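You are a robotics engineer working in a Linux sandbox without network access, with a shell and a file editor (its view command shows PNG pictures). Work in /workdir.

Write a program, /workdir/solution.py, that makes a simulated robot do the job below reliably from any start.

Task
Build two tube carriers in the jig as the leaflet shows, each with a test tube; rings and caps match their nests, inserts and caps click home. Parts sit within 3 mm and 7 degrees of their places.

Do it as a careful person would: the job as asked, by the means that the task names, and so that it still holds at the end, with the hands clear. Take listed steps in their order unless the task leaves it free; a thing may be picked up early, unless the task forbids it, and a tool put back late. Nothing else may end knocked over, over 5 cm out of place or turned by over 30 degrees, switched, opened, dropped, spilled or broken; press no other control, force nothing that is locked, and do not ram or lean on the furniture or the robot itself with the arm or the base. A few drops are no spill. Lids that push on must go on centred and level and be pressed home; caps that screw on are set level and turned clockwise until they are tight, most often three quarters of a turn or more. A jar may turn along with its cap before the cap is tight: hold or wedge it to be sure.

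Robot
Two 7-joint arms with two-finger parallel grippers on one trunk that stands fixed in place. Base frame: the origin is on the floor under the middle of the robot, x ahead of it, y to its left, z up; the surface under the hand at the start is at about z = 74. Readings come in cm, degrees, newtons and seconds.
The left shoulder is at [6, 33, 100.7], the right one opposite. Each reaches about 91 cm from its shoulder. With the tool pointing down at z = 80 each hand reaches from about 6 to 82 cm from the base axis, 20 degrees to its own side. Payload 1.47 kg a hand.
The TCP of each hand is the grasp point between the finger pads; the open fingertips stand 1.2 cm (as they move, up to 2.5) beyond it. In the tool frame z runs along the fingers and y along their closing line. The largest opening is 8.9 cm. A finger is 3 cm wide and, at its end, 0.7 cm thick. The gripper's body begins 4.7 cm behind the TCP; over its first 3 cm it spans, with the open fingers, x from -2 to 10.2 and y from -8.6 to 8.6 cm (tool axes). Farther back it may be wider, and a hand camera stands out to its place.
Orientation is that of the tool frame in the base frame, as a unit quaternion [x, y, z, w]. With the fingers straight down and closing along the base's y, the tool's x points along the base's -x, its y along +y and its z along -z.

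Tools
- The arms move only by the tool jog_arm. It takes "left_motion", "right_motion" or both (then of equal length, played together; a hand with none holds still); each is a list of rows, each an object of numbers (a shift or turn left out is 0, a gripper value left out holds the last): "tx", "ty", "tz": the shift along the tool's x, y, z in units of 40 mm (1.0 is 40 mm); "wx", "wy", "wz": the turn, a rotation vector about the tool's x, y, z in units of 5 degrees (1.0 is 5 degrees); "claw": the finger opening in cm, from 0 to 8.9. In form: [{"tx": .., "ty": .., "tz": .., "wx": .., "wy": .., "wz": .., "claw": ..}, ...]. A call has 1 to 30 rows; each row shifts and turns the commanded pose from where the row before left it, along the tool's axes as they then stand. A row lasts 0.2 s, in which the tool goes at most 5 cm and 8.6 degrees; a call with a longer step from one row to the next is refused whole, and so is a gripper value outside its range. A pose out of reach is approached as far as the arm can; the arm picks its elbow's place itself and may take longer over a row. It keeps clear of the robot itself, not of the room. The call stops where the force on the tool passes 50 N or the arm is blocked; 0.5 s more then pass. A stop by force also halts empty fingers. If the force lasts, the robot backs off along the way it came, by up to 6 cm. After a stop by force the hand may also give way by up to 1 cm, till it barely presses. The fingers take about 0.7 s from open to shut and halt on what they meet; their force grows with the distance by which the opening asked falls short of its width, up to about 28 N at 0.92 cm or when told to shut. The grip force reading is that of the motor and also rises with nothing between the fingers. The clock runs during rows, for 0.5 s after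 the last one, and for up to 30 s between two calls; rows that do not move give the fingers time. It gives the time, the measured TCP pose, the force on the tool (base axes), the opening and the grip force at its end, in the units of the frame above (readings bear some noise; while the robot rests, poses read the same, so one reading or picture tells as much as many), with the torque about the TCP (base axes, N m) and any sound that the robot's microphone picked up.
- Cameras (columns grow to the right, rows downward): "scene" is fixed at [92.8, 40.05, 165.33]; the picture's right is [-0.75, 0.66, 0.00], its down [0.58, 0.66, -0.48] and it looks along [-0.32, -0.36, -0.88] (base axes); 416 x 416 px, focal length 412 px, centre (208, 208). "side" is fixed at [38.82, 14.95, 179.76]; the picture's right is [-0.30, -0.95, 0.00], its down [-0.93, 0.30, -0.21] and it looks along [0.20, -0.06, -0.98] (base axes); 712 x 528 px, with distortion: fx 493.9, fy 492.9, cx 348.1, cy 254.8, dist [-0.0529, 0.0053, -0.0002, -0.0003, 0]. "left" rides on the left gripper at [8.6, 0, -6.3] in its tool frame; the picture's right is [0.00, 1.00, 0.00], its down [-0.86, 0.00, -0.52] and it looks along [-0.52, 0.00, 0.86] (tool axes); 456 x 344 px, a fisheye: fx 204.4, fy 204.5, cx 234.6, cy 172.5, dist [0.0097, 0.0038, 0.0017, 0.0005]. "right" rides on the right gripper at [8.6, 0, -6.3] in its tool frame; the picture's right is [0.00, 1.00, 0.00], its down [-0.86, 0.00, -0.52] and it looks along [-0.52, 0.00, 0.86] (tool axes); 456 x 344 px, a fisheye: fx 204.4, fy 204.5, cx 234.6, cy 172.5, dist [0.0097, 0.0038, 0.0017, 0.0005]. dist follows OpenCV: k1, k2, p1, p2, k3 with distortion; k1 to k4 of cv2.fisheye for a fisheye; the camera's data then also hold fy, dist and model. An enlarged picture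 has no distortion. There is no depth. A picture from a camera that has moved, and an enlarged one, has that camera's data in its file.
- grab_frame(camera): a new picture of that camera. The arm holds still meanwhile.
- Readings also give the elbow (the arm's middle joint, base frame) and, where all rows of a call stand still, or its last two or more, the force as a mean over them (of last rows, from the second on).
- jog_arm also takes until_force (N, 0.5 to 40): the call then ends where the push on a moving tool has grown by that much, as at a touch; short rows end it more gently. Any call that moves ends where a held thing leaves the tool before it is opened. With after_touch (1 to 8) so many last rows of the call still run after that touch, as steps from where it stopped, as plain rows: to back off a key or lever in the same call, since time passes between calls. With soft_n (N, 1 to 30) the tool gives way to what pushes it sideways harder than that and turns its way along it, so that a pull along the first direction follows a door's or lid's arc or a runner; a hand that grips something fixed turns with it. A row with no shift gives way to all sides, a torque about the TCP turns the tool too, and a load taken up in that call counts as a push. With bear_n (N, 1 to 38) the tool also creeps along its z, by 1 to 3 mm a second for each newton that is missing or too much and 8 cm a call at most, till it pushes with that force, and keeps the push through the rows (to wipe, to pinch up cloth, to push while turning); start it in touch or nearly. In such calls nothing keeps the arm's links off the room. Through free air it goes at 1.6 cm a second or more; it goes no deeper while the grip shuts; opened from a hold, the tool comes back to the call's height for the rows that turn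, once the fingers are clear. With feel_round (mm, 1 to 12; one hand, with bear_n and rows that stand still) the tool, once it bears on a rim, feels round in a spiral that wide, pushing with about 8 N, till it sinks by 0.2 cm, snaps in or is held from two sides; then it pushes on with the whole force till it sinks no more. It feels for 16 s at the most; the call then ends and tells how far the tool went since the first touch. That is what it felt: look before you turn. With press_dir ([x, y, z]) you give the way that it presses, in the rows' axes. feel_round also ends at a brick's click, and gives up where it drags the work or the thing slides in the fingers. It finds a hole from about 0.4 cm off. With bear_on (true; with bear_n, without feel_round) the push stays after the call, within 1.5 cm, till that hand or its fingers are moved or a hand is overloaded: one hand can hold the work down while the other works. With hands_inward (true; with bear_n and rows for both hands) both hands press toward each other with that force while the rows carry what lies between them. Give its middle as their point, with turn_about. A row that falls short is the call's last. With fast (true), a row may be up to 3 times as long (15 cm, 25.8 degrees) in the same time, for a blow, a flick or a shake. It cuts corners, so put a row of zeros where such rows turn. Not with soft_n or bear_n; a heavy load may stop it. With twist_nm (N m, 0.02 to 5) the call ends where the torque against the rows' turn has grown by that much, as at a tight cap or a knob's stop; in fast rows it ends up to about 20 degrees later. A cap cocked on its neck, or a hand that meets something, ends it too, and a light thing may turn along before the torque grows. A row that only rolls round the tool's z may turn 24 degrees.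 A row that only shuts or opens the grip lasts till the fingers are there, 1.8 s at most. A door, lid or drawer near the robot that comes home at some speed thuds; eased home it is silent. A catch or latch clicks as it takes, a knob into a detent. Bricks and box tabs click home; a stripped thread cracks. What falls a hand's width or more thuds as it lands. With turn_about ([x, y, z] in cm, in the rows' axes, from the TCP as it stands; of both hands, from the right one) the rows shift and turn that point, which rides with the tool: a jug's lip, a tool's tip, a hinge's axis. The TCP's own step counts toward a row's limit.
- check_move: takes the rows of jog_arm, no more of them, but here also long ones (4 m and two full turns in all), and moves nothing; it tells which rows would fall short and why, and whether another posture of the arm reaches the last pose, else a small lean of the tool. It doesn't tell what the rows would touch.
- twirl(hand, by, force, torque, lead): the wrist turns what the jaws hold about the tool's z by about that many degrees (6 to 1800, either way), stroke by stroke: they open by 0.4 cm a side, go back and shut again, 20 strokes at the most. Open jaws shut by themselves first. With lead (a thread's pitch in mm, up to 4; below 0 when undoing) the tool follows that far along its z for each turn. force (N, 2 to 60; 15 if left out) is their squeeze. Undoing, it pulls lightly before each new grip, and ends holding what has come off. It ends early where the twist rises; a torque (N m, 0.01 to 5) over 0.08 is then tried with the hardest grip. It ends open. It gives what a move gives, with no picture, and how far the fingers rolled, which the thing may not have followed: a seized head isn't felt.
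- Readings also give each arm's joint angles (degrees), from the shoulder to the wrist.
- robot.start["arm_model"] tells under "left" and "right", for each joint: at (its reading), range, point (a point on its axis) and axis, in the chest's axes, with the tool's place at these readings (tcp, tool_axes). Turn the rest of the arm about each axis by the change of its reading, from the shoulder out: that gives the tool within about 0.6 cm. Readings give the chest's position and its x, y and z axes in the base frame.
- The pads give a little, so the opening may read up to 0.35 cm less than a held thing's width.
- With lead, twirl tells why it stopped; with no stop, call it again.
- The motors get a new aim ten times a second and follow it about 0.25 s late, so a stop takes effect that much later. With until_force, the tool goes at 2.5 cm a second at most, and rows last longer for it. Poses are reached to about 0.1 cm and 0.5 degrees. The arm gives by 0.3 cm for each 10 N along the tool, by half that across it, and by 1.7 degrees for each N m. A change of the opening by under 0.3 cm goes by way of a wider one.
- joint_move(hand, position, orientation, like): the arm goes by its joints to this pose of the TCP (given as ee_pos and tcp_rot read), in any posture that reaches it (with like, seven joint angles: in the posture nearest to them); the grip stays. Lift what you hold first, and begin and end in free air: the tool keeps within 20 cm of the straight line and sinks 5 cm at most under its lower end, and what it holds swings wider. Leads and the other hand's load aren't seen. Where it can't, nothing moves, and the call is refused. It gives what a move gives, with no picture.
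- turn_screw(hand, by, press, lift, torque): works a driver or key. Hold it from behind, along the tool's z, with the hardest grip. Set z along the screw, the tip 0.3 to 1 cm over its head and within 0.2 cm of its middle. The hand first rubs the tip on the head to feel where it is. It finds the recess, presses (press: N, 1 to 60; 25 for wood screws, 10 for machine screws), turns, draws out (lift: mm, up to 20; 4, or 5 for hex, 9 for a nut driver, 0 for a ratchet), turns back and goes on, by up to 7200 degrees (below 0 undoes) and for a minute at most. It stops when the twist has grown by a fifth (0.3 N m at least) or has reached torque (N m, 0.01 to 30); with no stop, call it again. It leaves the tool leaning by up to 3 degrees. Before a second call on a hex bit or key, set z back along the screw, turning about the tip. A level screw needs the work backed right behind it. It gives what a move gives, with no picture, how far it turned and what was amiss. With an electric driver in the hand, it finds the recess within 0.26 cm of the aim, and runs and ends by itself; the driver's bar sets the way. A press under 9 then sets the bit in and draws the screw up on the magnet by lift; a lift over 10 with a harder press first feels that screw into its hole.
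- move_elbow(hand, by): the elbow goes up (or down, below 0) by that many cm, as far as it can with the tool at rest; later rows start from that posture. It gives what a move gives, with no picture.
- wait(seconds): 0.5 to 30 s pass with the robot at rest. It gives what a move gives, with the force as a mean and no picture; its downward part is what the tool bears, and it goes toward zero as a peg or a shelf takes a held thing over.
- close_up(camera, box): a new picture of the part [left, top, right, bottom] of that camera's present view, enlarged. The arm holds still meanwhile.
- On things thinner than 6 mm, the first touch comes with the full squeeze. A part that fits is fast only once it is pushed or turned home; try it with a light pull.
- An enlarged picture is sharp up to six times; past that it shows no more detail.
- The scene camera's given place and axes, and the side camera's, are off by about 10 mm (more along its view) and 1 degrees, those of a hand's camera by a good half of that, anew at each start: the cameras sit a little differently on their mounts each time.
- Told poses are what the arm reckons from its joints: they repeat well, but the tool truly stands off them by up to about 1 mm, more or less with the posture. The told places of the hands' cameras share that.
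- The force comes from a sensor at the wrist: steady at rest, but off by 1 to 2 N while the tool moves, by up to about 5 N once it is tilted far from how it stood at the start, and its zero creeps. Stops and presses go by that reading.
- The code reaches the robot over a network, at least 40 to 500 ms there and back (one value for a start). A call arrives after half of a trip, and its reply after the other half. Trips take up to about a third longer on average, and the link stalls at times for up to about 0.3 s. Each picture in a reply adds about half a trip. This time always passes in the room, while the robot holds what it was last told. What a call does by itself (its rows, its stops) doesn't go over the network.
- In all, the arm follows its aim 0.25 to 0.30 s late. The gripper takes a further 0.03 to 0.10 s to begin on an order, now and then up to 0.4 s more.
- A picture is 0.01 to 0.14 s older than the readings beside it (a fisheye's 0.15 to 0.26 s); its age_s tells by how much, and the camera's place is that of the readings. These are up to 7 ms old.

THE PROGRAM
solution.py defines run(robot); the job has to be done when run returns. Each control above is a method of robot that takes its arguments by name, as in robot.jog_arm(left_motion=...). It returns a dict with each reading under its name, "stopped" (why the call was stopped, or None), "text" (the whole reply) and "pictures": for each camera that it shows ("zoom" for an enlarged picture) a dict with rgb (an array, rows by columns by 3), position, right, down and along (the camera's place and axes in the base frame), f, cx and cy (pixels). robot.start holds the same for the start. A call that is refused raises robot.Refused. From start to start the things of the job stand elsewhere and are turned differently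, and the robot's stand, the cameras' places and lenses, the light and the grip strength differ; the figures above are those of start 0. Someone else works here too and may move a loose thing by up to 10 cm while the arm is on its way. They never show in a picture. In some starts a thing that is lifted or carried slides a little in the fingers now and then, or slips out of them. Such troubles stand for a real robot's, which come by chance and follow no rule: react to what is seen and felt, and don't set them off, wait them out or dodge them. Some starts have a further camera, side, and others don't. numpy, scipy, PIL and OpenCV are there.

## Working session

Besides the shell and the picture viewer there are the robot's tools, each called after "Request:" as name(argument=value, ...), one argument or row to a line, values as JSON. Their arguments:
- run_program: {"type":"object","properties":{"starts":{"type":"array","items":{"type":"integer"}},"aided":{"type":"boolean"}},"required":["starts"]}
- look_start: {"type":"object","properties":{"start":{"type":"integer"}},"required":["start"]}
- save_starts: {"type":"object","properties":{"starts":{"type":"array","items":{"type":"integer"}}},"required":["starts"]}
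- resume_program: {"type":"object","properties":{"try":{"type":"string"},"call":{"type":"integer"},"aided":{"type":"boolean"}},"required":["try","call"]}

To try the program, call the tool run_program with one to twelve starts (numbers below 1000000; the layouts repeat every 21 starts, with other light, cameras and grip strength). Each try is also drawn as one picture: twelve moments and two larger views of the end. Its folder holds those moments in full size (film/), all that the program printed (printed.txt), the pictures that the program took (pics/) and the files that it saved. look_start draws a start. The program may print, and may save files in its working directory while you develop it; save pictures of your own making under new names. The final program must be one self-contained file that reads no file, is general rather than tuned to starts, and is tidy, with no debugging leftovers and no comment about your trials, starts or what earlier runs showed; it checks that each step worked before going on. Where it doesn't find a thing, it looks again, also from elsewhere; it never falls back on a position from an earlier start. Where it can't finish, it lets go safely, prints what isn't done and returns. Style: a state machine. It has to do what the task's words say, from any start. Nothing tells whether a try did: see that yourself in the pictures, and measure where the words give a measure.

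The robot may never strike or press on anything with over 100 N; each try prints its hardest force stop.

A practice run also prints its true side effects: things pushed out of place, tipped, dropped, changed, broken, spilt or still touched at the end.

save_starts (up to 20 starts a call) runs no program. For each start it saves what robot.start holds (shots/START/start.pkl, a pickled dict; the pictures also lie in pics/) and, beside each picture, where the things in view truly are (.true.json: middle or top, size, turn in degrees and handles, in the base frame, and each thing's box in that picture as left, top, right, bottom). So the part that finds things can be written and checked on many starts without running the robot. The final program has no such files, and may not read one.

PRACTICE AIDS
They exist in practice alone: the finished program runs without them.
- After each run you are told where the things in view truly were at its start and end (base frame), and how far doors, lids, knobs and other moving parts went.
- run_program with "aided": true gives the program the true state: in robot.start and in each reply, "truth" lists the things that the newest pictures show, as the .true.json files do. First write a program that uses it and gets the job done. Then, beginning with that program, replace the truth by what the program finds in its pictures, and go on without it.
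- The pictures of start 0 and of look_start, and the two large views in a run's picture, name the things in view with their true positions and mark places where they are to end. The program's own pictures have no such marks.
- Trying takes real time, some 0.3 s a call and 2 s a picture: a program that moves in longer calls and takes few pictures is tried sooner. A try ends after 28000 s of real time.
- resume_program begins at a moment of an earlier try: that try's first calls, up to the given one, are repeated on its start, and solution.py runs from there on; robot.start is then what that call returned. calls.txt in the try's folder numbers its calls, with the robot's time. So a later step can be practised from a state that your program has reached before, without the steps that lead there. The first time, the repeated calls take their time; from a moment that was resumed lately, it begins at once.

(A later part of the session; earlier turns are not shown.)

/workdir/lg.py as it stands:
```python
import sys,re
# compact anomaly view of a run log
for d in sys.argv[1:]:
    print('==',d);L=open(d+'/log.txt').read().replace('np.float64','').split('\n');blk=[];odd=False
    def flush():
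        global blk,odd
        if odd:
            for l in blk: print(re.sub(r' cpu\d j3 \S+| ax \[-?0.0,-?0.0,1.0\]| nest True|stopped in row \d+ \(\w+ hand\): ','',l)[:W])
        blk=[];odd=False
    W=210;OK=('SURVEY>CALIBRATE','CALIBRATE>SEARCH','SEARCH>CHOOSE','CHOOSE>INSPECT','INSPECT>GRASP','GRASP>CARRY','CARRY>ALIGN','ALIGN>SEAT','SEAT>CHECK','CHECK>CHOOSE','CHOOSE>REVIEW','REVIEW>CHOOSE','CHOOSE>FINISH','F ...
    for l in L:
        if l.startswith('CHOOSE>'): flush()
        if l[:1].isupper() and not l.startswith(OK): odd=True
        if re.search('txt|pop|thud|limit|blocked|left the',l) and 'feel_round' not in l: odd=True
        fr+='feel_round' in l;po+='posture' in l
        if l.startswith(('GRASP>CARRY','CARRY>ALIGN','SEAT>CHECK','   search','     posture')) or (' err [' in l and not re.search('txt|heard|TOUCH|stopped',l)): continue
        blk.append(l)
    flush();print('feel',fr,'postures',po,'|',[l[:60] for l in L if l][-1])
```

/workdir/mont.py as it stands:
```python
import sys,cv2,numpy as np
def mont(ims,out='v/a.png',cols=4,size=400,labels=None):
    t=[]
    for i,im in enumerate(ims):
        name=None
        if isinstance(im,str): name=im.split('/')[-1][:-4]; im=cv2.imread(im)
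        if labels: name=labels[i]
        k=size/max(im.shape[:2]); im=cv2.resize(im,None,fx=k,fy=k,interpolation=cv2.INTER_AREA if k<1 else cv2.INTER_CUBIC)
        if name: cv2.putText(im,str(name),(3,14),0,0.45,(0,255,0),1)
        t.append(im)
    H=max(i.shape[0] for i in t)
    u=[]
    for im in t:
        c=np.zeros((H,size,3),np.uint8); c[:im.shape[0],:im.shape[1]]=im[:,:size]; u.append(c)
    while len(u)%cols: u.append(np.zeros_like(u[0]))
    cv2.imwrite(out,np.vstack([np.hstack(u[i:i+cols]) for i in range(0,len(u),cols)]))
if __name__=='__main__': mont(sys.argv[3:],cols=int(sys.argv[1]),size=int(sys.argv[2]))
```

Request:
run_program(
  starts=[7,10,32,12,14,16,17,18,19,50,57,48],
)

```text
start 7: the program ran to its end; ended at 539 s after 243 calls; force stops 0; side effects: none; picture: runs/016_start7/film.png
truly, at the start (base frame, cm): carrier jig middle [57.5, -13.0, 75.0], turned -90.0 degrees; carrier foot middle [54.6, 12.7, 75.3], turned -91.0 degrees; ballast ring middle [65.7, -8.5, 74.4], turned 149.0 degrees; carrier body middle [59.3, 4.1, 76.2], turned -136.0 degrees; marker ring middle [42.0, -19.0, 74.5], turned 133.0 degrees; empty test tube middle [38.7, -33.4, 77.8], turned 4.0 degrees; carrier foot middle [41.8, 16.4, 74.9], turned -66.0 degrees; ballast ring middle [38.9, 8.9, 74.4], turned 136.0 degrees; carrier body middle [76.6, 16.0, 75.8], turned 51.0 degrees; marker ring middle [50.6, -30.0, 74.9], turned 150.0 degrees; empty test tube middle [57.4, -31.6, 78.2], turned -60.0 degrees; carrier insert middle [65.8, -43.9, 76.2], turned -170.0 degrees; test tube cap middle [65.3, -15.2, 74.8], turned 178.0 degrees; carrier insert middle [77.5, -39.1, 75.8], turned -148.0 degrees; test tube cap middle [48.8,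 -51.4, 74.8], turned -82.0 degrees; carrier parts tray middle [57.5, 9.5, 74.5], turned -90.0 degrees
truly, at the end (base frame, cm): carrier jig middle [57.5, -13.0, 75.0], turned -90.0 degrees; carrier foot middle [57.7, -16.9, 76.5], turned -110.0 degrees; ballast ring middle [57.7, -16.9, 77.0], turned 170.0 degrees; carrier body middle [57.7, -9.0, 78.4], turned -166.0 degrees; marker ring middle [57.7, -9.1, 77.1], turned 152.0 degrees; empty test tube middle [57.8, -16.9, 81.5], turned 20.0 degrees; carrier foot middle [57.7, -9.0, 76.5], turned -80.0 degrees; ballast ring middle [57.7, -9.0, 77.0], turned 107.0 degrees; carrier body middle [57.7, -16.9, 78.4], turned 22.0 degrees; marker ring middle [57.6, -16.9, 77.1], turned 164.0 degrees; empty test tube middle [57.8, -8.9, 81.5], turned -39.0 degrees; carrier insert middle [57.7, -9.0, 79.2], turned -125.0 degrees; test tube cap middle [57.8, -8.9, 85.0], turned -166.0 degrees; carrier insert middle [57.7, -16.9, 79.2], turned -165.0 degrees; test tube cap middle [57.8, -16.9, 85.0], turned -43.0 degrees; ring and tube tray middle [57.5, -35.5, 75.4], turned -90.0 degrees
Both carriers are built.

start 10: the program ran to its end; ended at 2301 s after 712 calls; force stops 1, the hardest at 50 N; side effects: none; picture: runs/016_start10/film.png
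truly, at the start (base frame, cm): carrier jig middle [62.5, -8.0, 75.0], turned -90.0 degrees; carrier foot middle [63.8, 33.8, 74.9], turned 76.0 degrees; ballast ring middle [49.2, 15.6, 74.4], turned 22.0 degrees; carrier body middle [68.6, 21.7, 76.2], turned 119.0 degrees; marker ring middle [68.2, -44.0, 74.5], turned 65.0 degrees; empty test tube middle [71.8, -12.5, 77.8], turned -174.0 degrees; carrier foot middle [46.2, -1.6, 74.9], turned -62.0 degrees; ballast ring middle [54.7, -6.3, 74.4], turned 110.0 degrees; carrier body middle [83.6, 21.1, 75.8], turned 55.0 degrees; marker ring middle [46.0, -29.3, 74.5], turned 55.0 degrees; empty test tube middle [40.6, -24.4, 77.8], turned -157.0 degrees; carrier insert middle [72.7, -28.1, 76.2], turned -117.0 degrees; test tube cap middle [53.1, -0.4, 74.8], turned 16.0 degrees; carrier insert middle [70.0, -18.8, 75.8], turned -93.0 degrees; test tube cap middle [53.5, -13.2, 74.8], turned -119.0 degrees; carrier parts tray middle [62.5, 14.5, 74.5], turned -90.0 degrees
truly, at the end (base frame, cm): carrier jig middle [62.6, -8.0, 75.0], turned -90.0 degrees; carrier foot middle [62.9, -4.0, 76.5], turned 52.0 degrees; ballast ring middle [49.2, 15.6, 74.4], turned 22.0 degrees; carrier body middle [68.6, 21.7, 76.2], turned 119.0 degrees; marker ring middle [68.2, -44.0, 74.5], turned 65.0 degrees; empty test tube middle [71.8, -12.5, 77.8], turned -174.0 degrees; carrier foot middle [44.2, -5.9, 74.9], turned 13.0 degrees; ballast ring middle [54.7, -6.3, 74.4], turned 110.0 degrees; carrier body middle [83.6, 21.1, 75.8], turned 55.0 degrees; marker ring middle [46.0, -29.3, 74.5], turned 55.0 degrees; empty test tube middle [40.6, -24.4, 77.8], turned -157.0 degrees; carrier insert middle [72.7, -28.1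, 76.2], turned -117.0 degrees; test tube cap middle [53.1, -0.4, 74.8], turned 16.0 degrees; carrier insert middle [70.0, -18.8, 75.8], turned -93.0 degrees; test tube cap middle [53.5, -13.2, 74.8], turned -119.0 degrees; ring and tube tray middle [64.5, -30.5, 75.4], turned -90.0 degrees
Stopped, since the foot could not be put in. Not done: foot in the yellow nest, foot in the blue nest, ballast ring in the yellow nest, ballast ring in the blue nest, body in the yellow nest, body in the blue nest, marker ring in the yellow nest, marker ring in the blue nest, insert in the yellow nest, insert in the blue nest, tube in the yellow nest, tube in the blue nest, cap in the yellow nest, cap in the blue nest.

start 32: the program ran to its end; ended at 530 s after 227 calls; force stops 0; side effects: none; picture: runs/016_start32/film.png
truly, at the start (base frame, cm): carrier jig middle [67.5, 2.0, 75.0], turned -90.0 degrees; carrier foot middle [72.4, 45.1, 74.9], turned -81.0 degrees; ballast ring middle [76.7, -3.0, 74.4], turned -164.0 degrees; carrier body middle [52.7, 15.6, 75.8], turned 17.0 degrees; marker ring middle [47.4, -13.2, 74.5], turned -95.0 degrees; empty test tube middle [50.5, 1.6, 77.8], turned -92.0 degrees; carrier foot middle [69.5, 18.7, 75.3], turned 32.0 degrees; ballast ring middle [59.9, 22.5, 74.8], turned -11.0 degrees; carrier body middle [84.5, 35.3, 75.8], turned -125.0 degrees; marker ring middle [60.3, -18.8, 74.9], turned 162.0 degrees; empty test tube middle [90.1, -30.2, 77.8], turned 151.0 degrees; carrier insert middle [70.4, -13.0, 76.2], turned 26.0 degrees; test tube cap middle [63.5, -34.6, 74.8], turned 40.0 degrees; carrier insert middle [46.7, -20.0, 75.8], turned -92.0 degrees; test tube cap middle [62.0, -8.6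, 74.8], turned 153.0 degrees; carrier parts tray middle [67.5, 24.5, 74.5], turned -90.0 degrees
truly, at the end (base frame, cm): carrier jig middle [67.4, 2.1, 75.0], turned -89.0 degrees; carrier foot middle [67.5, 6.1, 76.5], turned -115.0 degrees; ballast ring middle [67.6, 6.1, 77.0], turned -155.0 degrees; carrier body middle [67.6, 6.1, 78.4], turned 15.0 degrees; marker ring middle [67.6, 6.1, 77.1], turned -59.0 degrees; empty test tube middle [67.6, 6.2, 81.5], turned -83.0 degrees; carrier foot middle [67.7, -1.9, 76.5], turned 4.0 degrees; ballast ring middle [67.7, -1.9, 77.0], turned -39.0 degrees; carrier body middle [67.7, -1.9, 78.4], turned -159.0 degrees; marker ring middle [67.8, -1.9, 77.1], turned -177.0 degrees; empty test tube middle [67.8, -1.9, 81.5], turned 180.0 degrees; carrier insert middle [67.7, -1.9, 79.2], turned 34.0 degrees; test tube cap middle [67.6, 6.2, 85.0], turned 13.0 degrees; carrier insert middle [67.5, 6.1, 79.2], turned -63.0 degrees; test tube cap middle [67.8, -1.9, 85.0], turned 26.0 degrees; carrier parts tray middle [67.5, 24.5, 74.5], turned -90.0 degrees
Both carriers are built.

start 12: the program ran to its end; ended at 580 s after 260 calls; force stops 0; side effects: none; picture: runs/016_start12/film.png
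truly, at the start (base frame, cm): carrier jig middle [49.4, 1.5, 75.0], turned -9.0 degrees; carrier foot middle [43.4, 13.3, 74.9], turned -32.0 degrees; ballast ring middle [69.6, 37.9, 74.4], turned -132.0 degrees; carrier body middle [53.7, 18.8, 76.2], turned -81.0 degrees; marker ring middle [46.5, -13.8, 74.5], turned -23.0 degrees; empty test tube middle [61.1, -23.5, 78.2], turned -76.0 degrees; carrier foot middle [65.9, -10.1, 74.9], turned 173.0 degrees; ballast ring middle [62.7, -1.3, 74.4], turned 168.0 degrees; carrier body middle [55.3, 44.5, 75.8], turned 171.0 degrees; marker ring middle [63.6, -39.2, 74.5], turned -28.0 degrees; empty test tube middle [43.0, -33.5, 77.8], turned 17.0 degrees; carrier insert middle [68.4, 1.6, 75.8], turned 173.0 degrees; test tube cap middle [55.4, -14.1, 74.8], turned 22.0 degrees; carrier insert middle [53.6, -22.9, 76.2], turned -144.0 degrees; test tube cap middle [64.1, -33.1, 75.2], turned 130.0 degrees; carrier parts tray middle [57.5, 19.5, 74.5], turned -90.0 degrees
truly, at the end (base frame, cm): carrier jig middle [49.3, 1.4, 75.0], turned -9.0 degrees; carrier foot middle [53.4, 1.0, 76.5], turned -41.0 degrees; ballast ring middle [53.4, 1.0, 77.0], turned -177.0 degrees; carrier body middle [45.4, 2.2, 78.4], turned -102.0 degrees; marker ring middle [45.4, 2.2, 77.1], turned -22.0 degrees; empty test tube middle [53.5, 1.0, 81.5], turned -48.0 degrees; carrier foot middle [45.4, 2.2, 76.5], turned -165.0 degrees; ballast ring middle [45.4, 2.2, 77.0], turned -179.0 degrees; carrier body middle [53.4, 1.1, 78.4], turned 124.0 degrees; marker ring middle [53.4, 1.1, 77.1], turned 74.0 degrees; empty test tube middle [45.5, 2.3, 81.5], turned 61.0 degrees; carrier insert middle [53.4, 1.0, 79.2],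 turned -177.0 degrees; test tube cap middle [45.5, 2.3, 85.0], turned -27.0 degrees; carrier insert middle [45.4, 2.2, 79.2], turned -114.0 degrees; test tube cap middle [53.5, 1.0, 85.0], turned -117.0 degrees; ring and tube tray middle [57.5, -25.5, 75.4], turned -90.0 degrees
Both carriers are built.

start 14: the program ran to its end; ended at 449 s after 201 calls; force stops 0; side effects: none; picture: runs/016_start14/film.png
truly, at the start (base frame, cm): carrier jig middle [66.3, -10.4, 75.0], turned 96.0 degrees; carrier foot middle [60.6, 31.0, 74.9], turned -178.0 degrees; ballast ring middle [42.2, -8.5, 74.4], turned 16.0 degrees; carrier body middle [73.6, 26.1, 75.8], turned 16.0 degrees; marker ring middle [77.5, -43.0, 74.5], turned -138.0 degrees; empty test tube middle [41.3, 0.9, 77.8], turned 141.0 degrees; carrier foot middle [50.8, 15.5, 74.9], turned 140.0 degrees; ballast ring middle [57.7, -16.5, 74.4], turned 140.0 degrees; carrier body middle [80.2, 36.4, 75.8], turned -4.0 degrees; marker ring middle [46.1, 3.1, 74.5], turned -13.0 degrees; empty test tube middle [63.4, -33.5, 78.2], turned -90.0 degrees; carrier insert middle [69.6, -37.8, 76.2], turned 138.0 degrees; test tube cap middle [72.9, -33.6, 74.8], turned 164.0 degrees; carrier insert middle [56.6, -36.6, 76.2], turned -81.0 degrees; test tube cap middle [64.8, -38.5, 75.2], turned 179.0 degrees; carrier parts tray middle [62.5, 14.5, 74.5], turned -90.0 degrees
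truly, at the end (base frame, cm): carrier jig middle [66.2, -10.4, 75.0], turned 96.0 degrees; carrier foot middle [65.6, -6.4, 76.5], turned 151.0 degrees; ballast ring middle [66.6, -14.4, 77.0], turned -1.0 degrees; carrier body middle [65.6, -6.3, 78.4], turned -52.0 degrees; marker ring middle [66.6, -14.4, 77.1], turned -113.0 degrees; empty test tube middle [66.5, -14.4, 81.5], turned 114.0 degrees; carrier foot middle [66.5, -14.4, 76.5], turned 107.0 degrees; ballast ring middle [65.6, -6.3, 77.0], turned 98.0 degrees; carrier body middle [66.5, -14.4, 78.4], turned -46.0 degrees; marker ring middle [65.6, -6.3, 77.1], turned -21.0 degrees; empty test tube middle [65.6, -6.4, 81.5], turned -66.0 degrees; carrier insert middle [65.6, -6.4, 79.2], turned 176.0 degrees; test tube cap middle [72.9, -33.6, 74.8], turned 164.0 degrees; carrier insert middle [66.5, -14.4, 79.2], turned -51.0 degrees; test tube cap middle [64.8, -38.5, 75.2], turned 179.0 degrees; ring and tube tray middle [62.5, -30.5, 75.4], turned -90.0 degrees
Stopped, since no hand can take the yellow cap. Not done: cap in the yellow nest, cap in the blue nest.

start 16: the program ran to its end; ended at 338 s after 117 calls; force stops 0; side effects: none; picture: runs/016_start16/film.png
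truly, at the start (base frame, cm): carrier jig middle [54.7, -3.4, 75.0], turned 57.0 degrees; carrier foot middle [59.8, 46.5, 74.9], turned 110.0 degrees; ballast ring middle [66.6, -2.2, 74.4], turned 121.0 degrees; carrier body middle [37.7, 22.5, 75.8], turned 73.0 degrees; marker ring middle [42.4, -18.8, 74.5], turned -163.0 degrees; empty test tube middle [42.0, 4.7, 77.8], turned -149.0 degrees; carrier foot middle [45.2, 33.5, 74.9], turned 82.0 degrees; ballast ring middle [49.6, 27.3, 74.8], turned 80.0 degrees; carrier body middle [75.9, 39.0, 75.8], turned 59.0 degrees; marker ring middle [48.4, -39.9, 74.5], turned 177.0 degrees; empty test tube middle [43.9, -32.4, 77.8], turned 117.0 degrees; carrier insert middle [54.7, -40.8, 75.8], turned -143.0 degrees; test tube cap middle [62.8, -30.5, 75.2], turned -60.0 degrees; carrier insert middle [75.5, -30.1, 75.8], turned -46.0 degrees; test tube cap middle [50.4, -20.5, 75.2], turned -126.0 degrees; carrier parts tray middle [57.5, 19.5, 74.5], turned -90.0 degrees
truly, at the end (base frame, cm): carrier jig middle [54.7, -3.3, 75.0], turned 57.0 degrees; carrier foot middle [56.6, 0.1, 76.5], turned 72.0 degrees; ballast ring middle [52.3, -6.6, 77.0], turned 130.0 degrees; carrier body middle [37.7, 22.5, 75.8], turned 73.0 degrees; marker ring middle [42.4, -18.8, 74.5], turned -163.0 degrees; empty test tube middle [42.0, 4.7, 77.8], turned -149.0 degrees; carrier foot middle [52.3, -6.6, 76.5], turned 55.0 degrees; ballast ring middle [49.6, 27.3, 74.8], turned 80.0 degrees; carrier body middle [75.9, 39.0, 75.8], turned 59.0 degrees; marker ring middle [48.4, -39.9, 74.5], turned 177.0 degrees; empty test tube middle [43.9, -32.4, 77.8], turned 117.0 degrees; carrier insert middle [54.7, -40.8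, 75.8], turned -143.0 degrees; test tube cap middle [62.8, -30.5, 75.2], turned -60.0 degrees; carrier insert middle [75.5, -30.1, 75.8], turned -46.0 degrees; test tube cap middle [50.4, -20.5, 75.2], turned -126.0 degrees; ring and tube tray middle [57.5, -25.5, 75.4], turned -90.0 degrees
Stopped, since no hand can take the steel ballast ring. Not done: ballast ring in the blue nest, body in the yellow nest, body in the blue nest, marker ring in the yellow nest, marker ring in the blue nest, insert in the yellow nest, insert in the blue nest, tube in the yellow nest, tube in the blue nest, cap in the yellow nest, cap in the blue nest.

start 17: the program ran to its end; ended at 543 s after 231 calls; force stops 0; side effects: none; picture: runs/016_start17/film.png
truly, at the start (base frame, cm): carrier jig middle [66.5, 0.6, 75.0], turned -88.0 degrees; carrier foot middle [75.4, 39.7, 74.9], turned 173.0 degrees; ballast ring middle [66.6, 26.2, 74.8], turned -35.0 degrees; carrier body middle [56.1, 17.7, 76.2], turned 35.0 degrees; marker ring middle [85.2, -25.5, 74.5], turned -138.0 degrees; empty test tube middle [52.3, -15.3, 77.8], turned 171.0 degrees; carrier foot middle [47.9, 11.2, 74.9], turned 158.0 degrees; ballast ring middle [42.4, 10.3, 74.4], turned -102.0 degrees; carrier body middle [60.6, 29.5, 76.2], turned -149.0 degrees; marker ring middle [45.3, 2.5, 74.5], turned 74.0 degrees; empty test tube middle [64.8, -17.1, 78.2], turned 47.0 degrees; carrier insert middle [39.7, -4.9, 75.8], turned -33.0 degrees; test tube cap middle [50.4, -40.1, 74.8], turned 127.0 degrees; carrier insert middle [66.5, -35.8, 75.8], turned 22.0 degrees; test tube cap middle [63.8, -23.2, 75.2], turned 120.0 degrees; ring and tube tray middle [62.5,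 -20.5, 75.4], turned -90.0 degrees
truly, at the end (base frame, cm): carrier jig middle [66.4, 0.7, 75.0], turned -87.0 degrees; carrier foot middle [66.4, 4.6, 76.5], turned 142.0 degrees; ballast ring middle [66.4, 4.6, 77.0], turned -53.0 degrees; carrier body middle [66.9, -3.3, 78.4], turned 16.0 degrees; marker ring middle [66.4, 4.6, 77.1], turned -112.0 degrees; empty test tube middle [66.5, 4.6, 81.5], turned -168.0 degrees; carrier foot middle [66.9, -3.3, 76.5], turned 137.0 degrees; ballast ring middle [66.9, -3.3, 77.0], turned -128.0 degrees; carrier body middle [66.4, 4.7, 78.4], turned -171.0 degrees; marker ring middle [67.0, -3.3, 77.1], turned 58.0 degrees; empty test tube middle [66.9, -3.2, 81.5], turned 58.0 degrees; carrier insert middle [66.4, 4.6, 79.2], turned -10.0 degrees; test tube cap middle [66.5, 4.6, 85.0], turned 168.0 degrees; carrier insert middle [66.9, -3.3, 79.2], turned 51.0 degrees; test tube cap middle [66.9, -3.2, 85.0], turned 169.0 degrees; carrier parts tray middle [62.5, 24.5, 74.5], turned -90.0 degrees
Both carriers are built.

start 18: the program ran to its end; ended at 521 s after 226 calls; force stops 0; side effects: none; picture: runs/016_start18/film.png
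truly, at the start (base frame, cm): carrier jig middle [62.5, -3.0, 75.0], turned -90.0 degrees; carrier foot middle [71.3, 3.5, 74.9], turned -50.0 degrees; ballast ring middle [60.4, 22.2, 74.8], turned -117.0 degrees; carrier body middle [70.0, 12.7, 76.2], turned 145.0 degrees; marker ring middle [73.4, -8.0, 74.5], turned -177.0 degrees; empty test tube middle [52.3, -25.0, 77.8], turned -95.0 degrees; carrier foot middle [64.9, 44.7, 74.9], turned 30.0 degrees; ballast ring middle [63.7, 37.9, 74.4], turned -157.0 degrees; carrier body middle [54.1, 1.7, 75.8], turned -174.0 degrees; marker ring middle [72.0, -42.0, 74.5], turned -77.0 degrees; empty test tube middle [38.2, -19.9, 77.8], turned 179.0 degrees; carrier insert middle [63.7, -31.0, 76.2], turned 117.0 degrees; test tube cap middle [72.8, -2.9, 74.8], turned 61.0 degrees; carrier insert middle [40.9, -24.0, 75.8], turned 90.0 degrees; test tube cap middle [72.1, -27.9, 75.2], turned -106.0 degrees; carrier parts tray middle [62.5, 19.5, 74.5], turned -90.0 degrees
truly, at the end (base frame, cm): carrier jig middle [62.4, -2.9, 75.0], turned -91.0 degrees; carrier foot middle [62.5, -6.9, 76.5], turned -83.0 degrees; ballast ring middle [62.6, -7.0, 77.0], turned -141.0 degrees; carrier body middle [62.5, -7.0, 78.4], turned 127.0 degrees; marker ring middle [62.8, 1.0, 77.1], turned 164.0 degrees; empty test tube middle [62.6, -6.8, 81.5], turned -82.0 degrees; carrier foot middle [62.7, 1.1, 76.5], turned -16.0 degrees; ballast ring middle [62.7, 1.0, 77.0], turned 168.0 degrees; carrier body middle [62.7, 1.1, 78.4], turned 168.0 degrees; marker ring middle [62.6, -6.9, 77.1], turned -45.0 degrees; empty test tube middle [62.8, 1.1, 81.5], turned -150.0 degrees; carrier insert middle [62.5, -6.9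, 79.2], turned 120.0 degrees; test tube cap middle [62.8, 1.1, 85.0], turned 67.0 degrees; carrier insert middle [62.7, 1.1, 79.2], turned 118.0 degrees; test tube cap middle [62.6, -6.8, 85.0], turned -85.0 degrees; ring and tube tray middle [63.9, -24.7, 75.4], turned -85.0 degrees
Both carriers are built.

start 19: the program ran to its end; ended at 626 s after 263 calls; force stops 0; side effects: none; picture: runs/016_start19/film.png
truly, at the start (base frame, cm): carrier jig middle [57.5, -3.0, 75.0], turned -90.0 degrees; carrier foot middle [36.8, 26.4, 74.9], turned 128.0 degrees; ballast ring middle [48.3, 5.7, 74.4], turned 97.0 degrees; carrier body middle [36.1, 12.7, 75.8], turned -123.0 degrees; marker ring middle [37.0, -38.3, 74.5], turned 21.0 degrees; empty test tube middle [81.7, -31.3, 77.8], turned -81.0 degrees; carrier foot middle [70.0, 38.4, 74.9], turned 108.0 degrees; ballast ring middle [65.5, -4.0, 74.4], turned -149.0 degrees; carrier body middle [52.7, 22.2, 76.2], turned 132.0 degrees; marker ring middle [72.1, -38.7, 74.5], turned -116.0 degrees; empty test tube middle [65.3, -26.3, 78.2], turned 36.0 degrees; carrier insert middle [59.4, -37.2, 75.8], turned 22.0 degrees; test tube cap middle [61.6, -45.0, 74.8], turned 1.0 degrees; carrier insert middle [39.8, -16.0, 75.8], turned -163.0 degrees; test tube cap middle [66.9, 2.1, 74.8], turned 44.0 degrees; carrier parts tray middle [57.5, 19.5, 74.5], turned -90.0 degrees
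truly, at the end (base frame, cm): carrier jig middle [57.5, -3.0, 75.0], turned -90.0 degrees; carrier foot middle [57.7, 1.1, 76.5], turned 98.0 degrees; ballast ring middle [57.7, -7.0, 77.0], turned 41.0 degrees; carrier body middle [57.8, 1.1, 78.4], turned -119.0 degrees; marker ring middle [57.8, 1.1, 77.1], turned 64.0 degrees; empty test tube middle [57.9, -7.0, 81.5], turned -55.0 degrees; carrier foot middle [57.8, -7.0, 76.5], turned 66.0 degrees; ballast ring middle [57.7, 1.1, 77.0], turned -171.0 degrees; carrier body middle [57.7, -7.0, 78.4], turned 101.0 degrees; marker ring middle [57.7, -7.1, 77.1], turned -72.0 degrees; empty test tube middle [57.7, 1.1, 81.5], turned 62.0 degrees; carrier insert middle [57.8, -7.0, 79.2], turned 64.0 degrees; test tube cap middle [57.7, 1.1, 85.0], turned 53.0 degrees; carrier insert middle [57.7, 1.1, 79.2], turned -140.0 degrees; test tube cap middle [57.9, -7.0, 85.0], turned 42.0 degrees; ring and tube tray middle [57.5, -25.5, 75.4], turned -90.0 degrees
Both carriers are built.

start 50: the program ran to its end; ended at 540 s after 226 calls; force stops 0; side effects: none; picture: runs/016_start50/film.png
truly, at the start (base frame, cm): carrier jig middle [64.5, -0.6, 75.0], turned 40.0 degrees; carrier foot middle [63.4, 21.0, 75.3], turned -65.0 degrees; ballast ring middle [48.5, 32.0, 74.4], turned -168.0 degrees; carrier body middle [88.9, 27.4, 75.8], turned 61.0 degrees; marker ring middle [81.4, -37.0, 74.5], turned 105.0 degrees; empty test tube middle [46.1, -2.5, 77.8], turned -166.0 degrees; carrier foot middle [46.8, 7.0, 74.9], turned 91.0 degrees; ballast ring middle [52.0, 42.3, 74.4], turned -155.0 degrees; carrier body middle [83.5, 39.5, 75.8], turned -12.0 degrees; marker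 ring middle [74.9, -33.3, 74.5], turned -124.0 degrees; empty test tube middle [48.3, -23.9, 77.8], turned -87.0 degrees; carrier insert middle [47.9, -37.1, 75.8], turned -50.0 degrees; test tube cap middle [59.7, -26.0, 75.2], turned 31.0 degrees; carrier insert middle [69.3, -11.7, 75.8], turned -107.0 degrees; test tube cap middle [44.0, -25.5, 74.8], turned 122.0 degrees; carrier parts tray middle [62.5, 19.5, 74.5], turned -90.0 degrees
truly, at the end (base frame, cm): carrier jig middle [64.5, -0.6, 75.0], turned 40.0 degrees; carrier foot middle [61.3, -3.0, 76.5], turned -87.0 degrees; ballast ring middle [61.4, -3.0, 77.0], turned 161.0 degrees; carrier body middle [67.5, 2.1, 78.4], turned 44.0 degrees; marker ring middle [61.4, -3.0, 77.1], turned 137.0 degrees; empty test tube middle [67.5, 2.1, 81.5], turned -150.0 degrees; carrier foot middle [67.5, 2.1, 76.5], turned 76.0 degrees; ballast ring middle [67.5, 2.1, 77.0], turned 167.0 degrees; carrier body middle [61.4, -3.0, 78.4], turned -49.0 degrees; marker ring middle [67.5, 2.1, 77.1], turned -94.0 degrees; empty test tube middle [61.4, -3.0, 81.5], turned -66.0 degrees; carrier insert middle [61.3, -3.0, 79.2], turned -1.0 degrees; test tube cap middle [61.4, -3.0, 85.0], turned 52.0 degrees; carrier insert middle [67.5, 2.1, 79.2], turned -96.0 degrees; test tube cap middle [67.5, 2.1, 85.0], turned 152.0 degrees; ring and tube tray middle [62.5, -25.5, 75.4], turned -90.0 degrees
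Both carriers are built.

start 57: the program ran to its end; ended at 608 s after 268 calls; force stops 0; side effects: none; picture: runs/016_start57/film.png
truly, at the start (base frame, cm): carrier jig middle [52.3, -6.1, 75.0], turned -177.0 degrees; carrier foot middle [54.7, 33.6, 74.9], turned 52.0 degrees; ballast ring middle [34.2, 7.3, 74.4], turned 22.0 degrees; carrier body middle [50.6, 12.7, 76.2], turned -113.0 degrees; marker ring middle [41.7, -40.1, 74.5], turned -151.0 degrees; empty test tube middle [48.9, -18.1, 78.2], turned 41.0 degrees; carrier foot middle [59.1, 26.1, 75.3], turned 104.0 degrees; ballast ring middle [46.5, 27.3, 74.4], turned 161.0 degrees; carrier body middle [55.5, 19.2, 76.2], turned -26.0 degrees; marker ring middle [57.4, -39.4, 74.5], turned -66.0 degrees; empty test tube middle [57.4, -29.6, 78.2], turned 76.0 degrees; carrier insert middle [41.0, -22.5, 75.8], turned -178.0 degrees; test tube cap middle [63.2, -12.2, 74.8], turned 0.0 degrees; carrier insert middle [54.7, -18.7, 76.2], turned 145.0 degrees; test tube cap middle [68.4, -20.5, 74.8], turned 62.0 degrees; ring and tube tray middle [57.5, -25.5, 75.4], turned -90.0 degrees
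truly, at the end (base frame, cm): carrier jig middle [52.3, -6.1, 75.0], turned -177.0 degrees; carrier foot middle [56.3, -6.1, 76.5], turned 13.0 degrees; ballast ring middle [56.3, -6.0, 77.0], turned 26.0 degrees; carrier body middle [48.3, -6.6, 78.4], turned -132.0 degrees; marker ring middle [56.3, -6.0, 77.1], turned -112.0 degrees; empty test tube middle [48.9, -18.1, 78.2], turned 41.0 degrees; carrier foot middle [48.3, -6.5, 76.5], turned 113.0 degrees; ballast ring middle [48.3, -6.5, 77.0], turned 118.0 degrees; carrier body middle [56.3, -6.0, 78.4], turned -50.0 degrees; marker ring middle [48.4, -6.6, 77.1], turned 53.0 degrees; empty test tube middle [57.4, -29.6, 78.2], turned 76.0 degrees; carrier insert middle [56.3, -6.1, 79.2], turned -150.0 degrees; test tube cap middle [63.2, -12.2, 74.8], turned 0.0 degrees; carrier insert middle [56.0, -26.7, 75.5], turned -161.0 degrees; test tube cap middle [68.4, -20.5, 74.8], turned 62.0 degrees; ring and tube tray middle [57.5, -25.5, 75.4], turned -90.0 degrees
Stopped, since a part was not found. Not done: insert in the blue nest, tube in the yellow nest, tube in the blue nest, cap in the yellow nest, cap in the blue nest.

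start 48: the program ran to its end; ended at 457 s after 209 calls; force stops 0; side effects: none; picture: runs/016_start48/film.png
truly, at the start (base frame, cm): carrier jig middle [59.4, -2.5, 75.0], turned -101.0 degrees; carrier foot middle [50.7, 20.1, 75.3], turned -105.0 degrees; ballast ring middle [68.2, -3.4, 74.4], turned 12.0 degrees; carrier body middle [44.9, 49.1, 75.8], turned -1.0 degrees; marker ring middle [48.7, 1.6, 74.5], turned 105.0 degrees; empty test tube middle [62.8, -20.6, 78.2], turned -83.0 degrees; carrier foot middle [52.5, 33.7, 74.9], turned -37.0 degrees; ballast ring middle [52.5, 26.4, 74.8], turned 135.0 degrees; carrier body middle [76.4, 31.1, 75.8], turned -167.0 degrees; marker ring middle [36.5, -23.0, 74.5], turned 147.0 degrees; empty test tube middle [71.7, -32.8, 77.8], turned -3.0 degrees; carrier insert middle [59.8, -31.0, 76.2], turned -61.0 degrees; test tube cap middle [50.3, -10.9, 74.8], turned -29.0 degrees; carrier insert middle [52.3, -17.9, 76.2], turned 60.0 degrees; test tube cap middle [49.2, -33.6, 75.2], turned -164.0 degrees; carrier parts tray middle [57.5, 19.5, 74.5], turned -90.0 degrees
truly, at the end (base frame, cm): carrier jig middle [59.4, -2.5, 75.0], turned -101.0 degrees; carrier foot middle [58.9, -6.5, 76.5], turned -135.0 degrees; ballast ring middle [60.5, 1.4, 77.0], turned 89.0 degrees; carrier body middle [60.5, 1.4, 78.4], turned -75.0 degrees; marker ring middle [60.5, 1.3, 77.1], turned 112.0 degrees; empty test tube middle [58.9, -6.5, 81.5], turned -69.0 degrees; carrier foot middle [60.4, 1.4, 76.5], turned -68.0 degrees; ballast ring middle [58.9, -6.5, 77.0], turned -173.0 degrees; carrier body middle [58.9, -6.5, 78.4], turned 157.0 degrees; marker ring middle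 [58.9, -6.5, 77.1], turned 154.0 degrees; empty test tube middle [60.4, 1.4, 81.5], turned 29.0 degrees; carrier insert middle [58.9, -6.5, 79.2], turned -7.0 degrees; test tube cap middle [60.4, 1.4, 85.0], turned -52.0 degrees; carrier insert middle [60.4, 1.4, 79.2], turned 77.0 degrees; test tube cap middle [49.2, -33.6, 75.2], turned -164.0 degrees; ring and tube tray middle [57.5, -25.5, 75.4], turned -90.0 degrees
Stopped, since no hand can take the blue cap. Not done: cap in the blue nest.
```

```bash
cd /workdir; python3 lg.py runs/016_start14 runs/016_start16 runs/016_start48 runs/016_start57 | cut -c1-230 | head -90
```

```text
== runs/016_start14
CHOOSE>INSPECT t75 white foot yellow right cost 2.0 at [50.9,15.7,74.0] tw -40 tilt 0 op 1.5 put tw -0 tilt 0 
INSPECT>LOOK_ROUND t109 o001 q0.02 v1.0 d[-1.06,1.03,-0.0] a0.0 
LOOK_ROUND>SEARCH t123  
SEARCH>CHOOSE t123 missing {} holders 2 
feel 1 postures 0 | FINISH>DONE t449 cpu0 j3 -12  no hand can take the yellow ca
== runs/016_start16
CHOOSE>INSPECT t122 white foot yellow left cost 0.9 at [59.8,46.5,74.0] tw 0 tilt 0 op 1.5 put tw 0 tilt 0 
INSPECT>GRASP t128 o001 q0.62 v1.0 d[0.1,-0.02,0.03] a0.0 
     {} rel [3.72,-27.12,1.92] F [0.3,3.8,0.2] w 0.0 the held thing left the tool; the commanded pose is now the measured one 
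CARRY>LOOK_ROUND t138  
LOOK_ROUND>SEARCH t142  
SEARCH>SURVEY t199 cpu63 j3 39 missing {('foot', 'white'): 1} holders 2 
SURVEY>SEARCH t225  
SEARCH>CHOOSE t225 cpu11 j3 -3 missing {} holders 2 
CHOOSE>INSPECT t225 white foot yellow left cost 0.9 at [58.3,39.0,74.0] tw 0 tilt 0 op 1.5 put tw -0 tilt -0 
INSPECT>LOOK_ROUND t243 o002 q0.00 v0.0 d[0.0,0.0,0.0] a0.0 
LOOK_ROUND>SEARCH t250  
SEARCH>CHOOSE t250 missing {} holders 2 
feel 1 postures 2 | FINISH>DONE t338 cpu0 j3 12  no hand can take the steel ball
== runs/016_start48
CHOOSE>INSPECT t215 white body yellow left cost 0.0 at [76.2,31.2,74.0] tw 0 tilt 0 op 1.5 put tw -0 tilt -0 
     {} err [-0.44,-0.75,15.93] F [0.1,0.1,-0.6] w 3.43  {'txt': ['left hand out of reach, approached as far as the arm can: row 17 (row 17: the arm is stretched; short by 0.9 cm and 1.0 degrees)']}
INSPECT>CHOOSE t221  
CHOOSE>INSPECT t243 white body blue left cost 0.0 at [76.2,31.2,74.0] tw 0 tilt 0 op 1.5 put tw -0 tilt -0 
INSPECT>GRASP t250 o016 q0.58 v1.0 d[-0.22,-0.01,0.03] a0.0 
     {} rel [-16.41,-38.12,11.89] F [-0.2,-0.1,-0.4] w 3.16  {'txt': ['left hand out of reach, approached as far as the arm can: row 7 (row 7: the arm is stretched; short by 1.5 cm and 0.0 degrees)']}
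ALIGN>SEAT t262 o017 q0.83 v0.9 d[-0.08,0.02,-0.03] a0.5 | q0.58 v0.8 d[0.05,-0.07,0.0] a0.0 
     {'until_force': 7} rel [-0.02,-0.06,0.13] F [-0.0,0.2,0.0] w 3.16 TOUCH10 
     {} rel [0.03,0.02,0.11] F [-0.1,-0.2,-0.3] w 4.22  
CHECK>CHOOSE t270 o018 q0.80 v1.0 d[0.1,-0.07,0.02] a0.5 
feel 0 postures 1 | FINISH>DONE t456 cpu0 j3 -5  no hand can take the blue cap
== runs/016_start57
CHOOSE>INSPECT t137 white foot blue left cost 1.2 at [59.2,26.1,74.4] tw 10 tilt 0 op 1.5 put tw 0 tilt -0 
INSPECT>GRASP t142 o004 q0.53 v1.0 d[0.14,-0.15,0.03] a0.0 
     {} rel [3.87,-6.65,3.73] F [-0.3,3.0,0.2] w 0.0 the held thing left the tool; the commanded pose is now the measured one 
CARRY>LOOK_ROUND t152  
LOOK_ROUND>SEARCH t157  
SEARCH>CHOOSE t157 missing {} holders 2 
CHOOSE>INSPECT t333 red insert yellow left cost 0.0 at [54.8,-18.9,74.4] tw 0 tilt 0 op 1.5 put tw -0 tilt 0 
INSPECT>LOOK_ROUND t343 o026 q0.01 v1.0 d[0.2,-0.3,-0.0] a0.0 
LOOK_ROUND>SEARCH t357  
SEARCH>SURVEY t374 cpu20 j3 -29 missing {('insert', 'red'): 1} holders 2 
SURVEY>SEARCH t398  
SEARCH>SURVEY t398 missing {('insert', 'red'): 1} holders 2 
SURVEY>SEARCH t419  
SEARCH>CHOOSE t450 cpu29 j3 6 missing {('insert', 'red'): 1} holders 2 
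CHOOSE>SURVEY t477  
SURVEY>SEARCH t494  
SEARCH>CHOOSE t542 cpu44 j3 -8 missing {('insert', 'red'): 1} holders 2 
CHOOSE>SURVEY t542  
SURVEY>SEARCH t567  
SEARCH>CHOOSE t599 cpu25 j3 -29 missing {('insert', 'red'): 1} holders 2 
CHOOSE>SURVEY t599  
SURVEY>FINISH t599  a part was not found
FINISH>DONE t608  a part was not found

feel 1 postures 9 | FINISH>DONE t608 cpu0 j3 -42  a part was not found
```

```bash
cd /workdir && head -70 runs/016_start10/log.txt | sed -E 's/np.float64//g; s/ cpu\S+ j3 \S+//' | cut -c1-220
```

```text
SURVEY>CALIBRATE t15  
CALIBRATE>SEARCH t77 [-0.15,-0.37,-0.26][-0.11,-0.75,-0.06] [0.56,0.16,-0.36][0.1,0.14,-0.08][62.7,-4.02,75.7] [62.81,-12.02,75.7] 
SEARCH>CHOOSE t77 missing {} holders 2 
CHOOSE>INSPECT t77 white foot yellow left cost 0.9 at [63.7,33.7,74.0] ax [-0.0,0.0,1.0] tw 0 tilt 0 op 1.5 put tw -0 tilt 0 nest True 
INSPECT>GRASP t114 o001 q0.66 v1.0 d[-0.01,-0.05,0.04] a0.0 
     {'until_force': 6} err [-0.03,0.04,-0.01] F [-0.2,-0.1,0.5] w 2.69  
     {} err [-0.03,0.03,0.03] F [0.1,-0.0,0.3] w 1.19  
GRASP>CARRY t119  
CARRY>ALIGN t122  
ALIGN>SEAT t122 o002 q0.81 v0.8 d[-0.09,0.05,0.03] a0.1 | q0.72 v1.0 d[-0.06,0.07,-0.02] a0.1 
     {} rel [-0.13,0.04,1.17] F [0.3,0.1,0.9] w 0.0 stopped in row 6 (left hand): the held thing left the tool; the commanded pose is now the measured one 
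     {} err [-1.16,-37.76,2.72] F [-0.2,0.3,-0.1] w 2.21  
SEAT>CHECK t128  
CHECK>LOOK_ROUND t128 o003 q0.37 v0.9 d[0.73,0.36,0.12] a1.0 
LOOK_ROUND>SEARCH t134  
   search  [(0.19, '[61.8,-8.2,76.6]', '[-0.0,0.0,1.0]'), (0.03, '[63.3,12.3,75.2]', '[0.0,0.0,1.0]'), (0.0, '[59.4,13.2,75.2]', '[0.0,0.0,1.0]')]
   search lying [(0.35, '[65.8,-6.8,77.5]', '[0.9,-0.1,-0.3]'), (0.33, '[65.9,-8.8,77.5]', '[0.9,0.1,-0.3]'), (0.27, '[70.9,5.2,76.2]', '[0.9,0.1,-0.3]')]
   search inverted [(0.25, '[61.6,-7.8,76.5]', '[0.0,-0.0,-1.0]'), (0.24, '[63.5,-8.0,76.5]', '[0.0,-0.0,-1.0]'), (0.2, '[81.8,-2.0,74.9]', '[0.0,0.0,-1.0]')]
   search upright []
   search lying []
   search inverted []
   search upright []
   search lying []
   search inverted []
SEARCH>SURVEY t186 missing {('foot', 'white'): 1} holders 2 
     posture left [-15.0,-14.0,-3.0,125.0,-1.0,69.0,1.0] [-19.0,-14.0,0.0,126.0,0.0,68.0,-0.0] [-19.0,-14.0,-0.0,126.0,0.0,68.0,-0.0]
     posture right [-40.0,-16.0,19.0,127.0,6.0,68.0,-5.0] [-19.0,-14.0,0.0,126.0,0.0,68.0,-0.0] [-19.0,-14.0,0.0,126.0,0.0,68.0,-0.0]
SURVEY>SEARCH t213  
   search  [(0.22, '[54.6,23.2,75.2]', '[0.0,0.0,1.0]'), (0.21, '[56.9,-21.5,75.3]', '[0.0,0.0,1.0]'), (0.21, '[54.7,5.8,75.2]', '[0.0,0.0,1.0]')]
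SEARCH>SURVEY t213 missing {('foot', 'white'): 1} holders 2 
     posture left [-5.0,-15.0,-13.0,126.0,-4.0,68.0,3.0] [-19.0,-14.0,0.0,126.0,0.0,68.0,-0.0] [-18.0,-14.0,-0.0,126.0,-0.0,68.0,-0.0]
     posture right [-31.0,-14.0,11.0,126.0,3.0,68.0,-3.0] [-19.0,-14.0,0.0,126.0,0.0,68.0,-0.0] [-19.0,-14.0,-0.0,126.0,0.0,68.0,0.0]
SURVEY>SEARCH t241  
   search  [(0.26, '[55.8,-33.6,75.3]', '[-0.0,-0.0,1.0]'), (0.21, '[56.5,-21.6,75.2]', '[0.0,0.0,1.0]'), (0.2, '[54.4,5.6,75.3]', '[-0.0,-0.0,1.0]')]
   search lying [(0.31, '[55.6,-27.5,76.2]', '[-0.9,0.4,-0.3]'), (0.28, '[72.0,-39.2,76.2]', '[0.9,0.1,-0.3]'), (0.26, '[54.6,23.9,76.2]', '[0.2,0.9,-0.3]')]
   search inverted [(0.27, '[54.3,23.1,75.3]', '[0.0,-0.0,-1.0]'), (0.25, '[54.3,5.4,75.3]', '[-0.0,0.0,-1.0]'), (0.24, '[56.0,-22.2,75.2]', '[-0.0,-0.0,-1.0]')]
   search upright []
   search lying [(0.19, '[56.4,-26.9,76.2]', '[0.9,0.0,-0.3]'), (0.19, '[56.4,-30.8,76.2]', '[0.9,-0.0,-0.3]'), (0.18, '[56.4,-32.0,76.2]', '[0.9,-0.0,-0.3]')]
   search inverted []
SEARCH>CHOOSE t277 missing {('foot', 'white'): 1} holders 2 
CHOOSE>REVIEW t277  
REVIEW>SEARCH t298 o004 q0.45 v1.0 d[-0.01,-0.0,0.01] a1.1 | q0.71 v1.0 d[-0.03,-0.01,-0.0] a0.1 
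   search  []
   search lying [(0.0, '[57.2,4.8,76.2]', '[-0.5,0.8,-0.3]')]
   search inverted [(0.15, '[65.0,-8.3,76.5]', '[-0.0,-0.0,-1.0]'), (0.1, '[56.2,4.6,75.2]', '[-0.0,0.0,-1.0]')]
SEARCH>SURVEY t298 missing {('foot', 'white'): 1} holders 2 
     posture left [-5.0,-14.0,-13.0,126.0,-3.0,68.0,3.0] [-19.0,-14.0,0.0,126.0,0.0,68.0,-0.0] [-18.0,-14.0,-1.0,126.0,-0.0,68.0,0.0]
     posture right [-12.0,-14.0,-6.0,126.0,-1.0,68.0,1.0] [-19.0,-14.0,0.0,126.0,0.0,68.0,-0.0] [-17.0,-14.0,-1.0,126.0,-0.0,68.0,1.0]
SURVEY>SEARCH t342  
   search  [(0.23, '[56.5,-21.5,75.3]', '[-0.0,0.0,1.0]'), (0.21, '[78.9,-28.9,74.9]', '[0.0,0.0,1.0]'), (0.21, '[54.5,23.4,75.3]', '[-0.0,0.0,1.0]')]
SEARCH>SURVEY t342 missing {('foot', 'white'): 1} holders 2 
     posture left [-4.0,-15.0,-13.0,127.0,-4.0,68.0,3.0] [-19.0,-14.0,0.0,126.0,0.0,68.0,-0.0] [-19.0,-14.0,-0.0,126.0,-0.0,68.0,0.0]
     posture right [-32.0,-15.0,11.0,126.0,3.0,68.0,-3.0] [-19.0,-14.0,0.0,126.0,0.0,68.0,-0.0] [-21.0,-14.0,2.0,126.0,1.0,68.0,-0.0]
SURVEY>SEARCH t373  
   search  [(0.26, '[55.7,-29.4,75.3]', '[-0.0,0.0,1.0]'), (0.23, '[55.9,-27.0,75.2]', '[0.0,0.0,1.0]'), (0.22, '[56.5,-21.6,75.3]', '[-0.0,0.0,1.0]')]
   search lying [(0.26, '[54.4,23.7,76.2]', '[0.2,0.9,-0.3]'), (0.25, '[72.2,-38.4,76.2]', '[0.9,0.0,-0.3]'), (0.25, '[72.0,-39.2,76.2]', '[0.9,0.0,-0.3]')]
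   search inverted [(0.26, '[56.4,-21.4,75.2]', '[-0.0,-0.0,-1.0]'), (0.25, '[54.1,5.9,75.2]', '[0.0,0.0,-1.0]'), (0.24, '[56.4,-21.4,75.2]', '[-0.0,0.0,-1.0]')]
SEARCH>CHOOSE t373 missing {('foot', 'white'): 1} holders 2 
CHOOSE>INSPECT t373 white foot yellow left cost 0.9 at [46.1,-1.7,74.0] ax [0.0,0.0,1.0] tw 0 tilt 0 op 1.5 put tw -0 tilt -0 nest True 
INSPECT>GRASP t408 o005 q0.76 v1.0 d[-0.02,0.0,0.04] a0.0 
     {'until_force': 6} err [-0.03,0.03,0.04] F [-0.3,0.3,0.2] w 2.69  
     {} err [-0.04,0.03,0.04] F [-0.1,0.3,0.2] w 1.19  
GRASP>CARRY t413  
CARRY>ALIGN t416  
ALIGN>SEAT t416 o006 q0.82 v0.7 d[-0.05,0.05,0.03] a0.2 | q0.40 v1.0 d[-0.07,0.04,-0.0] a0.0 
     {'until_force': 7} rel [-0.36,-0.01,2.18] F [0.7,0.6,1.4] w 1.19 TOUCH5 
     {'bear_n': 10, 'feel_round': 3} rel [-0.54,-0.08,1.73] F [-1.1,-0.6,7.7] w 1.19  {'the left tool went since the first touch': [0.15, -0.02, -0.46], 'txt': ['the left tool went since the first touch: [0.15, -0.02, -0
     {'until_force': 7} rel [-0.49,-0.03,1.73] F [-0.2,-0.0,1.4] w 1.19 TOUCH4 
SEAT>CARRY t441  
CARRY>ALIGN t444  
```

```bash
cd /workdir && sed -n '/t343/,/t450/p' runs/016_start57/log.txt | sed -E 's/np.float64//g; s/ cpu\S+ j3 \S+//' | grep -v posture | cut -c1-200; grep -n "close_up" runs/016_start57/calls.txt | awk '{print $1,$2,$3,$4}' | tail -62 | head -12; ls runs/016_start57/pics/*zoom.png | tail -62 | head -8
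```

```text
INSPECT>LOOK_ROUND t343 o026 q0.01 v1.0 d[0.2,-0.3,-0.0] a0.0 
LOOK_ROUND>SEARCH t357  
   search  [(0.26, '[55.7,-25.8,76.2]', '[-0.0,-0.0,1.0]')]
   search lying [(0.19, '[54.7,-27.2,75.6]', '[0.8,0.5,0.2]'), (0.0, '[39.1,-24.3,75.2]', '[0.5,0.9,0.2]')]
   search inverted [(0.31, '[56.0,-26.4,76.1]', '[-0.0,-0.0,-1.0]'), (0.3, '[56.0,-26.2,76.1]', '[-0.0,-0.0,-1.0]')]
   search upright []
   search lying [(0.3, '[56.0,-26.5,75.6]', '[-0.2,1.0,0.2]')]
   search inverted []
   search upright []
   search lying [(0.31, '[56.5,-26.4,75.6]', '[-0.3,0.9,0.2]')]
   search inverted []
SEARCH>SURVEY t374 missing {('insert', 'red'): 1} holders 2 
SURVEY>SEARCH t398  
   search  [(0.1, '[54.4,-25.3,76.1]', '[0.0,-0.0,1.0]')]
SEARCH>SURVEY t398 missing {('insert', 'red'): 1} holders 2 
SURVEY>SEARCH t419  
   search  [(0.27, '[55.5,-26.0,76.1]', '[0.0,-0.0,1.0]'), (0.12, '[54.6,-25.4,76.1]', '[-0.0,-0.0,1.0]')]
   search lying [(0.43, '[56.0,-26.6,75.6]', '[-0.4,0.9,0.2]'), (0.43, '[56.0,-26.5,75.6]', '[-0.4,0.9,0.2]'), (0.43, '[56.0,-26.6,75.6]', '[-0.4,0.9,0.2]')]
   search inverted [(0.3, '[56.1,-26.1,76.2]', '[-0.0,0.0,-1.0]')]
   search upright []
   search lying []
   search inverted []
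   search upright []
   search lying []
   search inverted []
   search upright []
   search lying []
   search inverted []
SEARCH>CHOOSE t450 missing {('insert', 'red'): 1} holders 2 
108:108 247.3 s close_up
114:114 254.7 s close_up
116:116 258.7 s close_up
121:121 267.0 s close_up
127:127 274.6 s close_up
130:130 282.5 s close_up
135:135 292.6 s close_up
141:141 303.6 s close_up
143:143 310.6 s close_up
148:148 322.1 s close_up
154:154 333.1 s close_up
157:157 343.2 s close_up
runs/016_start57/pics/132_zoom.png
runs/016_start57/pics/138_zoom.png
runs/016_start57/pics/140_zoom.png
runs/016_start57/pics/146_zoom.png
runs/016_start57/pics/152_zoom.png
runs/016_start57/pics/156_zoom.png
runs/016_start57/pics/161_zoom.png
runs/016_start57/pics/168_zoom.png
```

```bash
cd /workdir && sed -n '157,200p' runs/016_start57/calls.txt | grep close_up | tr '\n' ';'; ls runs/016_start57/pics/*zoom.png | tail -56 | head -8; python3 mont.py 4 400 $(ls runs/016_start57/pics/*zoom.png | tail -56 | head -8)
```

```text
157 343.2 s close_up;160 353.9 s close_up;162 356.9 s close_up;164 366.5 s close_up;166 374.6 s close_up;171 389.2 s close_up;172 389.3 s close_up;174 392.1 s close_up;175 392.1 s close_up;177 395.4 s close_up;178 395.5 s close_up;180 398.2 s close_up;181 398.3 s close_up;187 410.5 s close_up;188 410.6 s close_up;190 413.3 s close_up;191 413.3 s close_up;193 416.5 s close_up;194 416.6 s close_up;196 419.3 s close_up;197 419.4 s close_up;200 433.1 s close_up;runs/016_start57/pics/161_zoom.png
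runs/016_start57/pics/168_zoom.png
runs/016_start57/pics/170_zoom.png
runs/016_start57/pics/176_zoom.png
runs/016_start57/pics/183_zoom.png
runs/016_start57/pics/186_zoom.png
runs/016_start57/pics/190_zoom.png
runs/016_start57/pics/192_zoom.png
```

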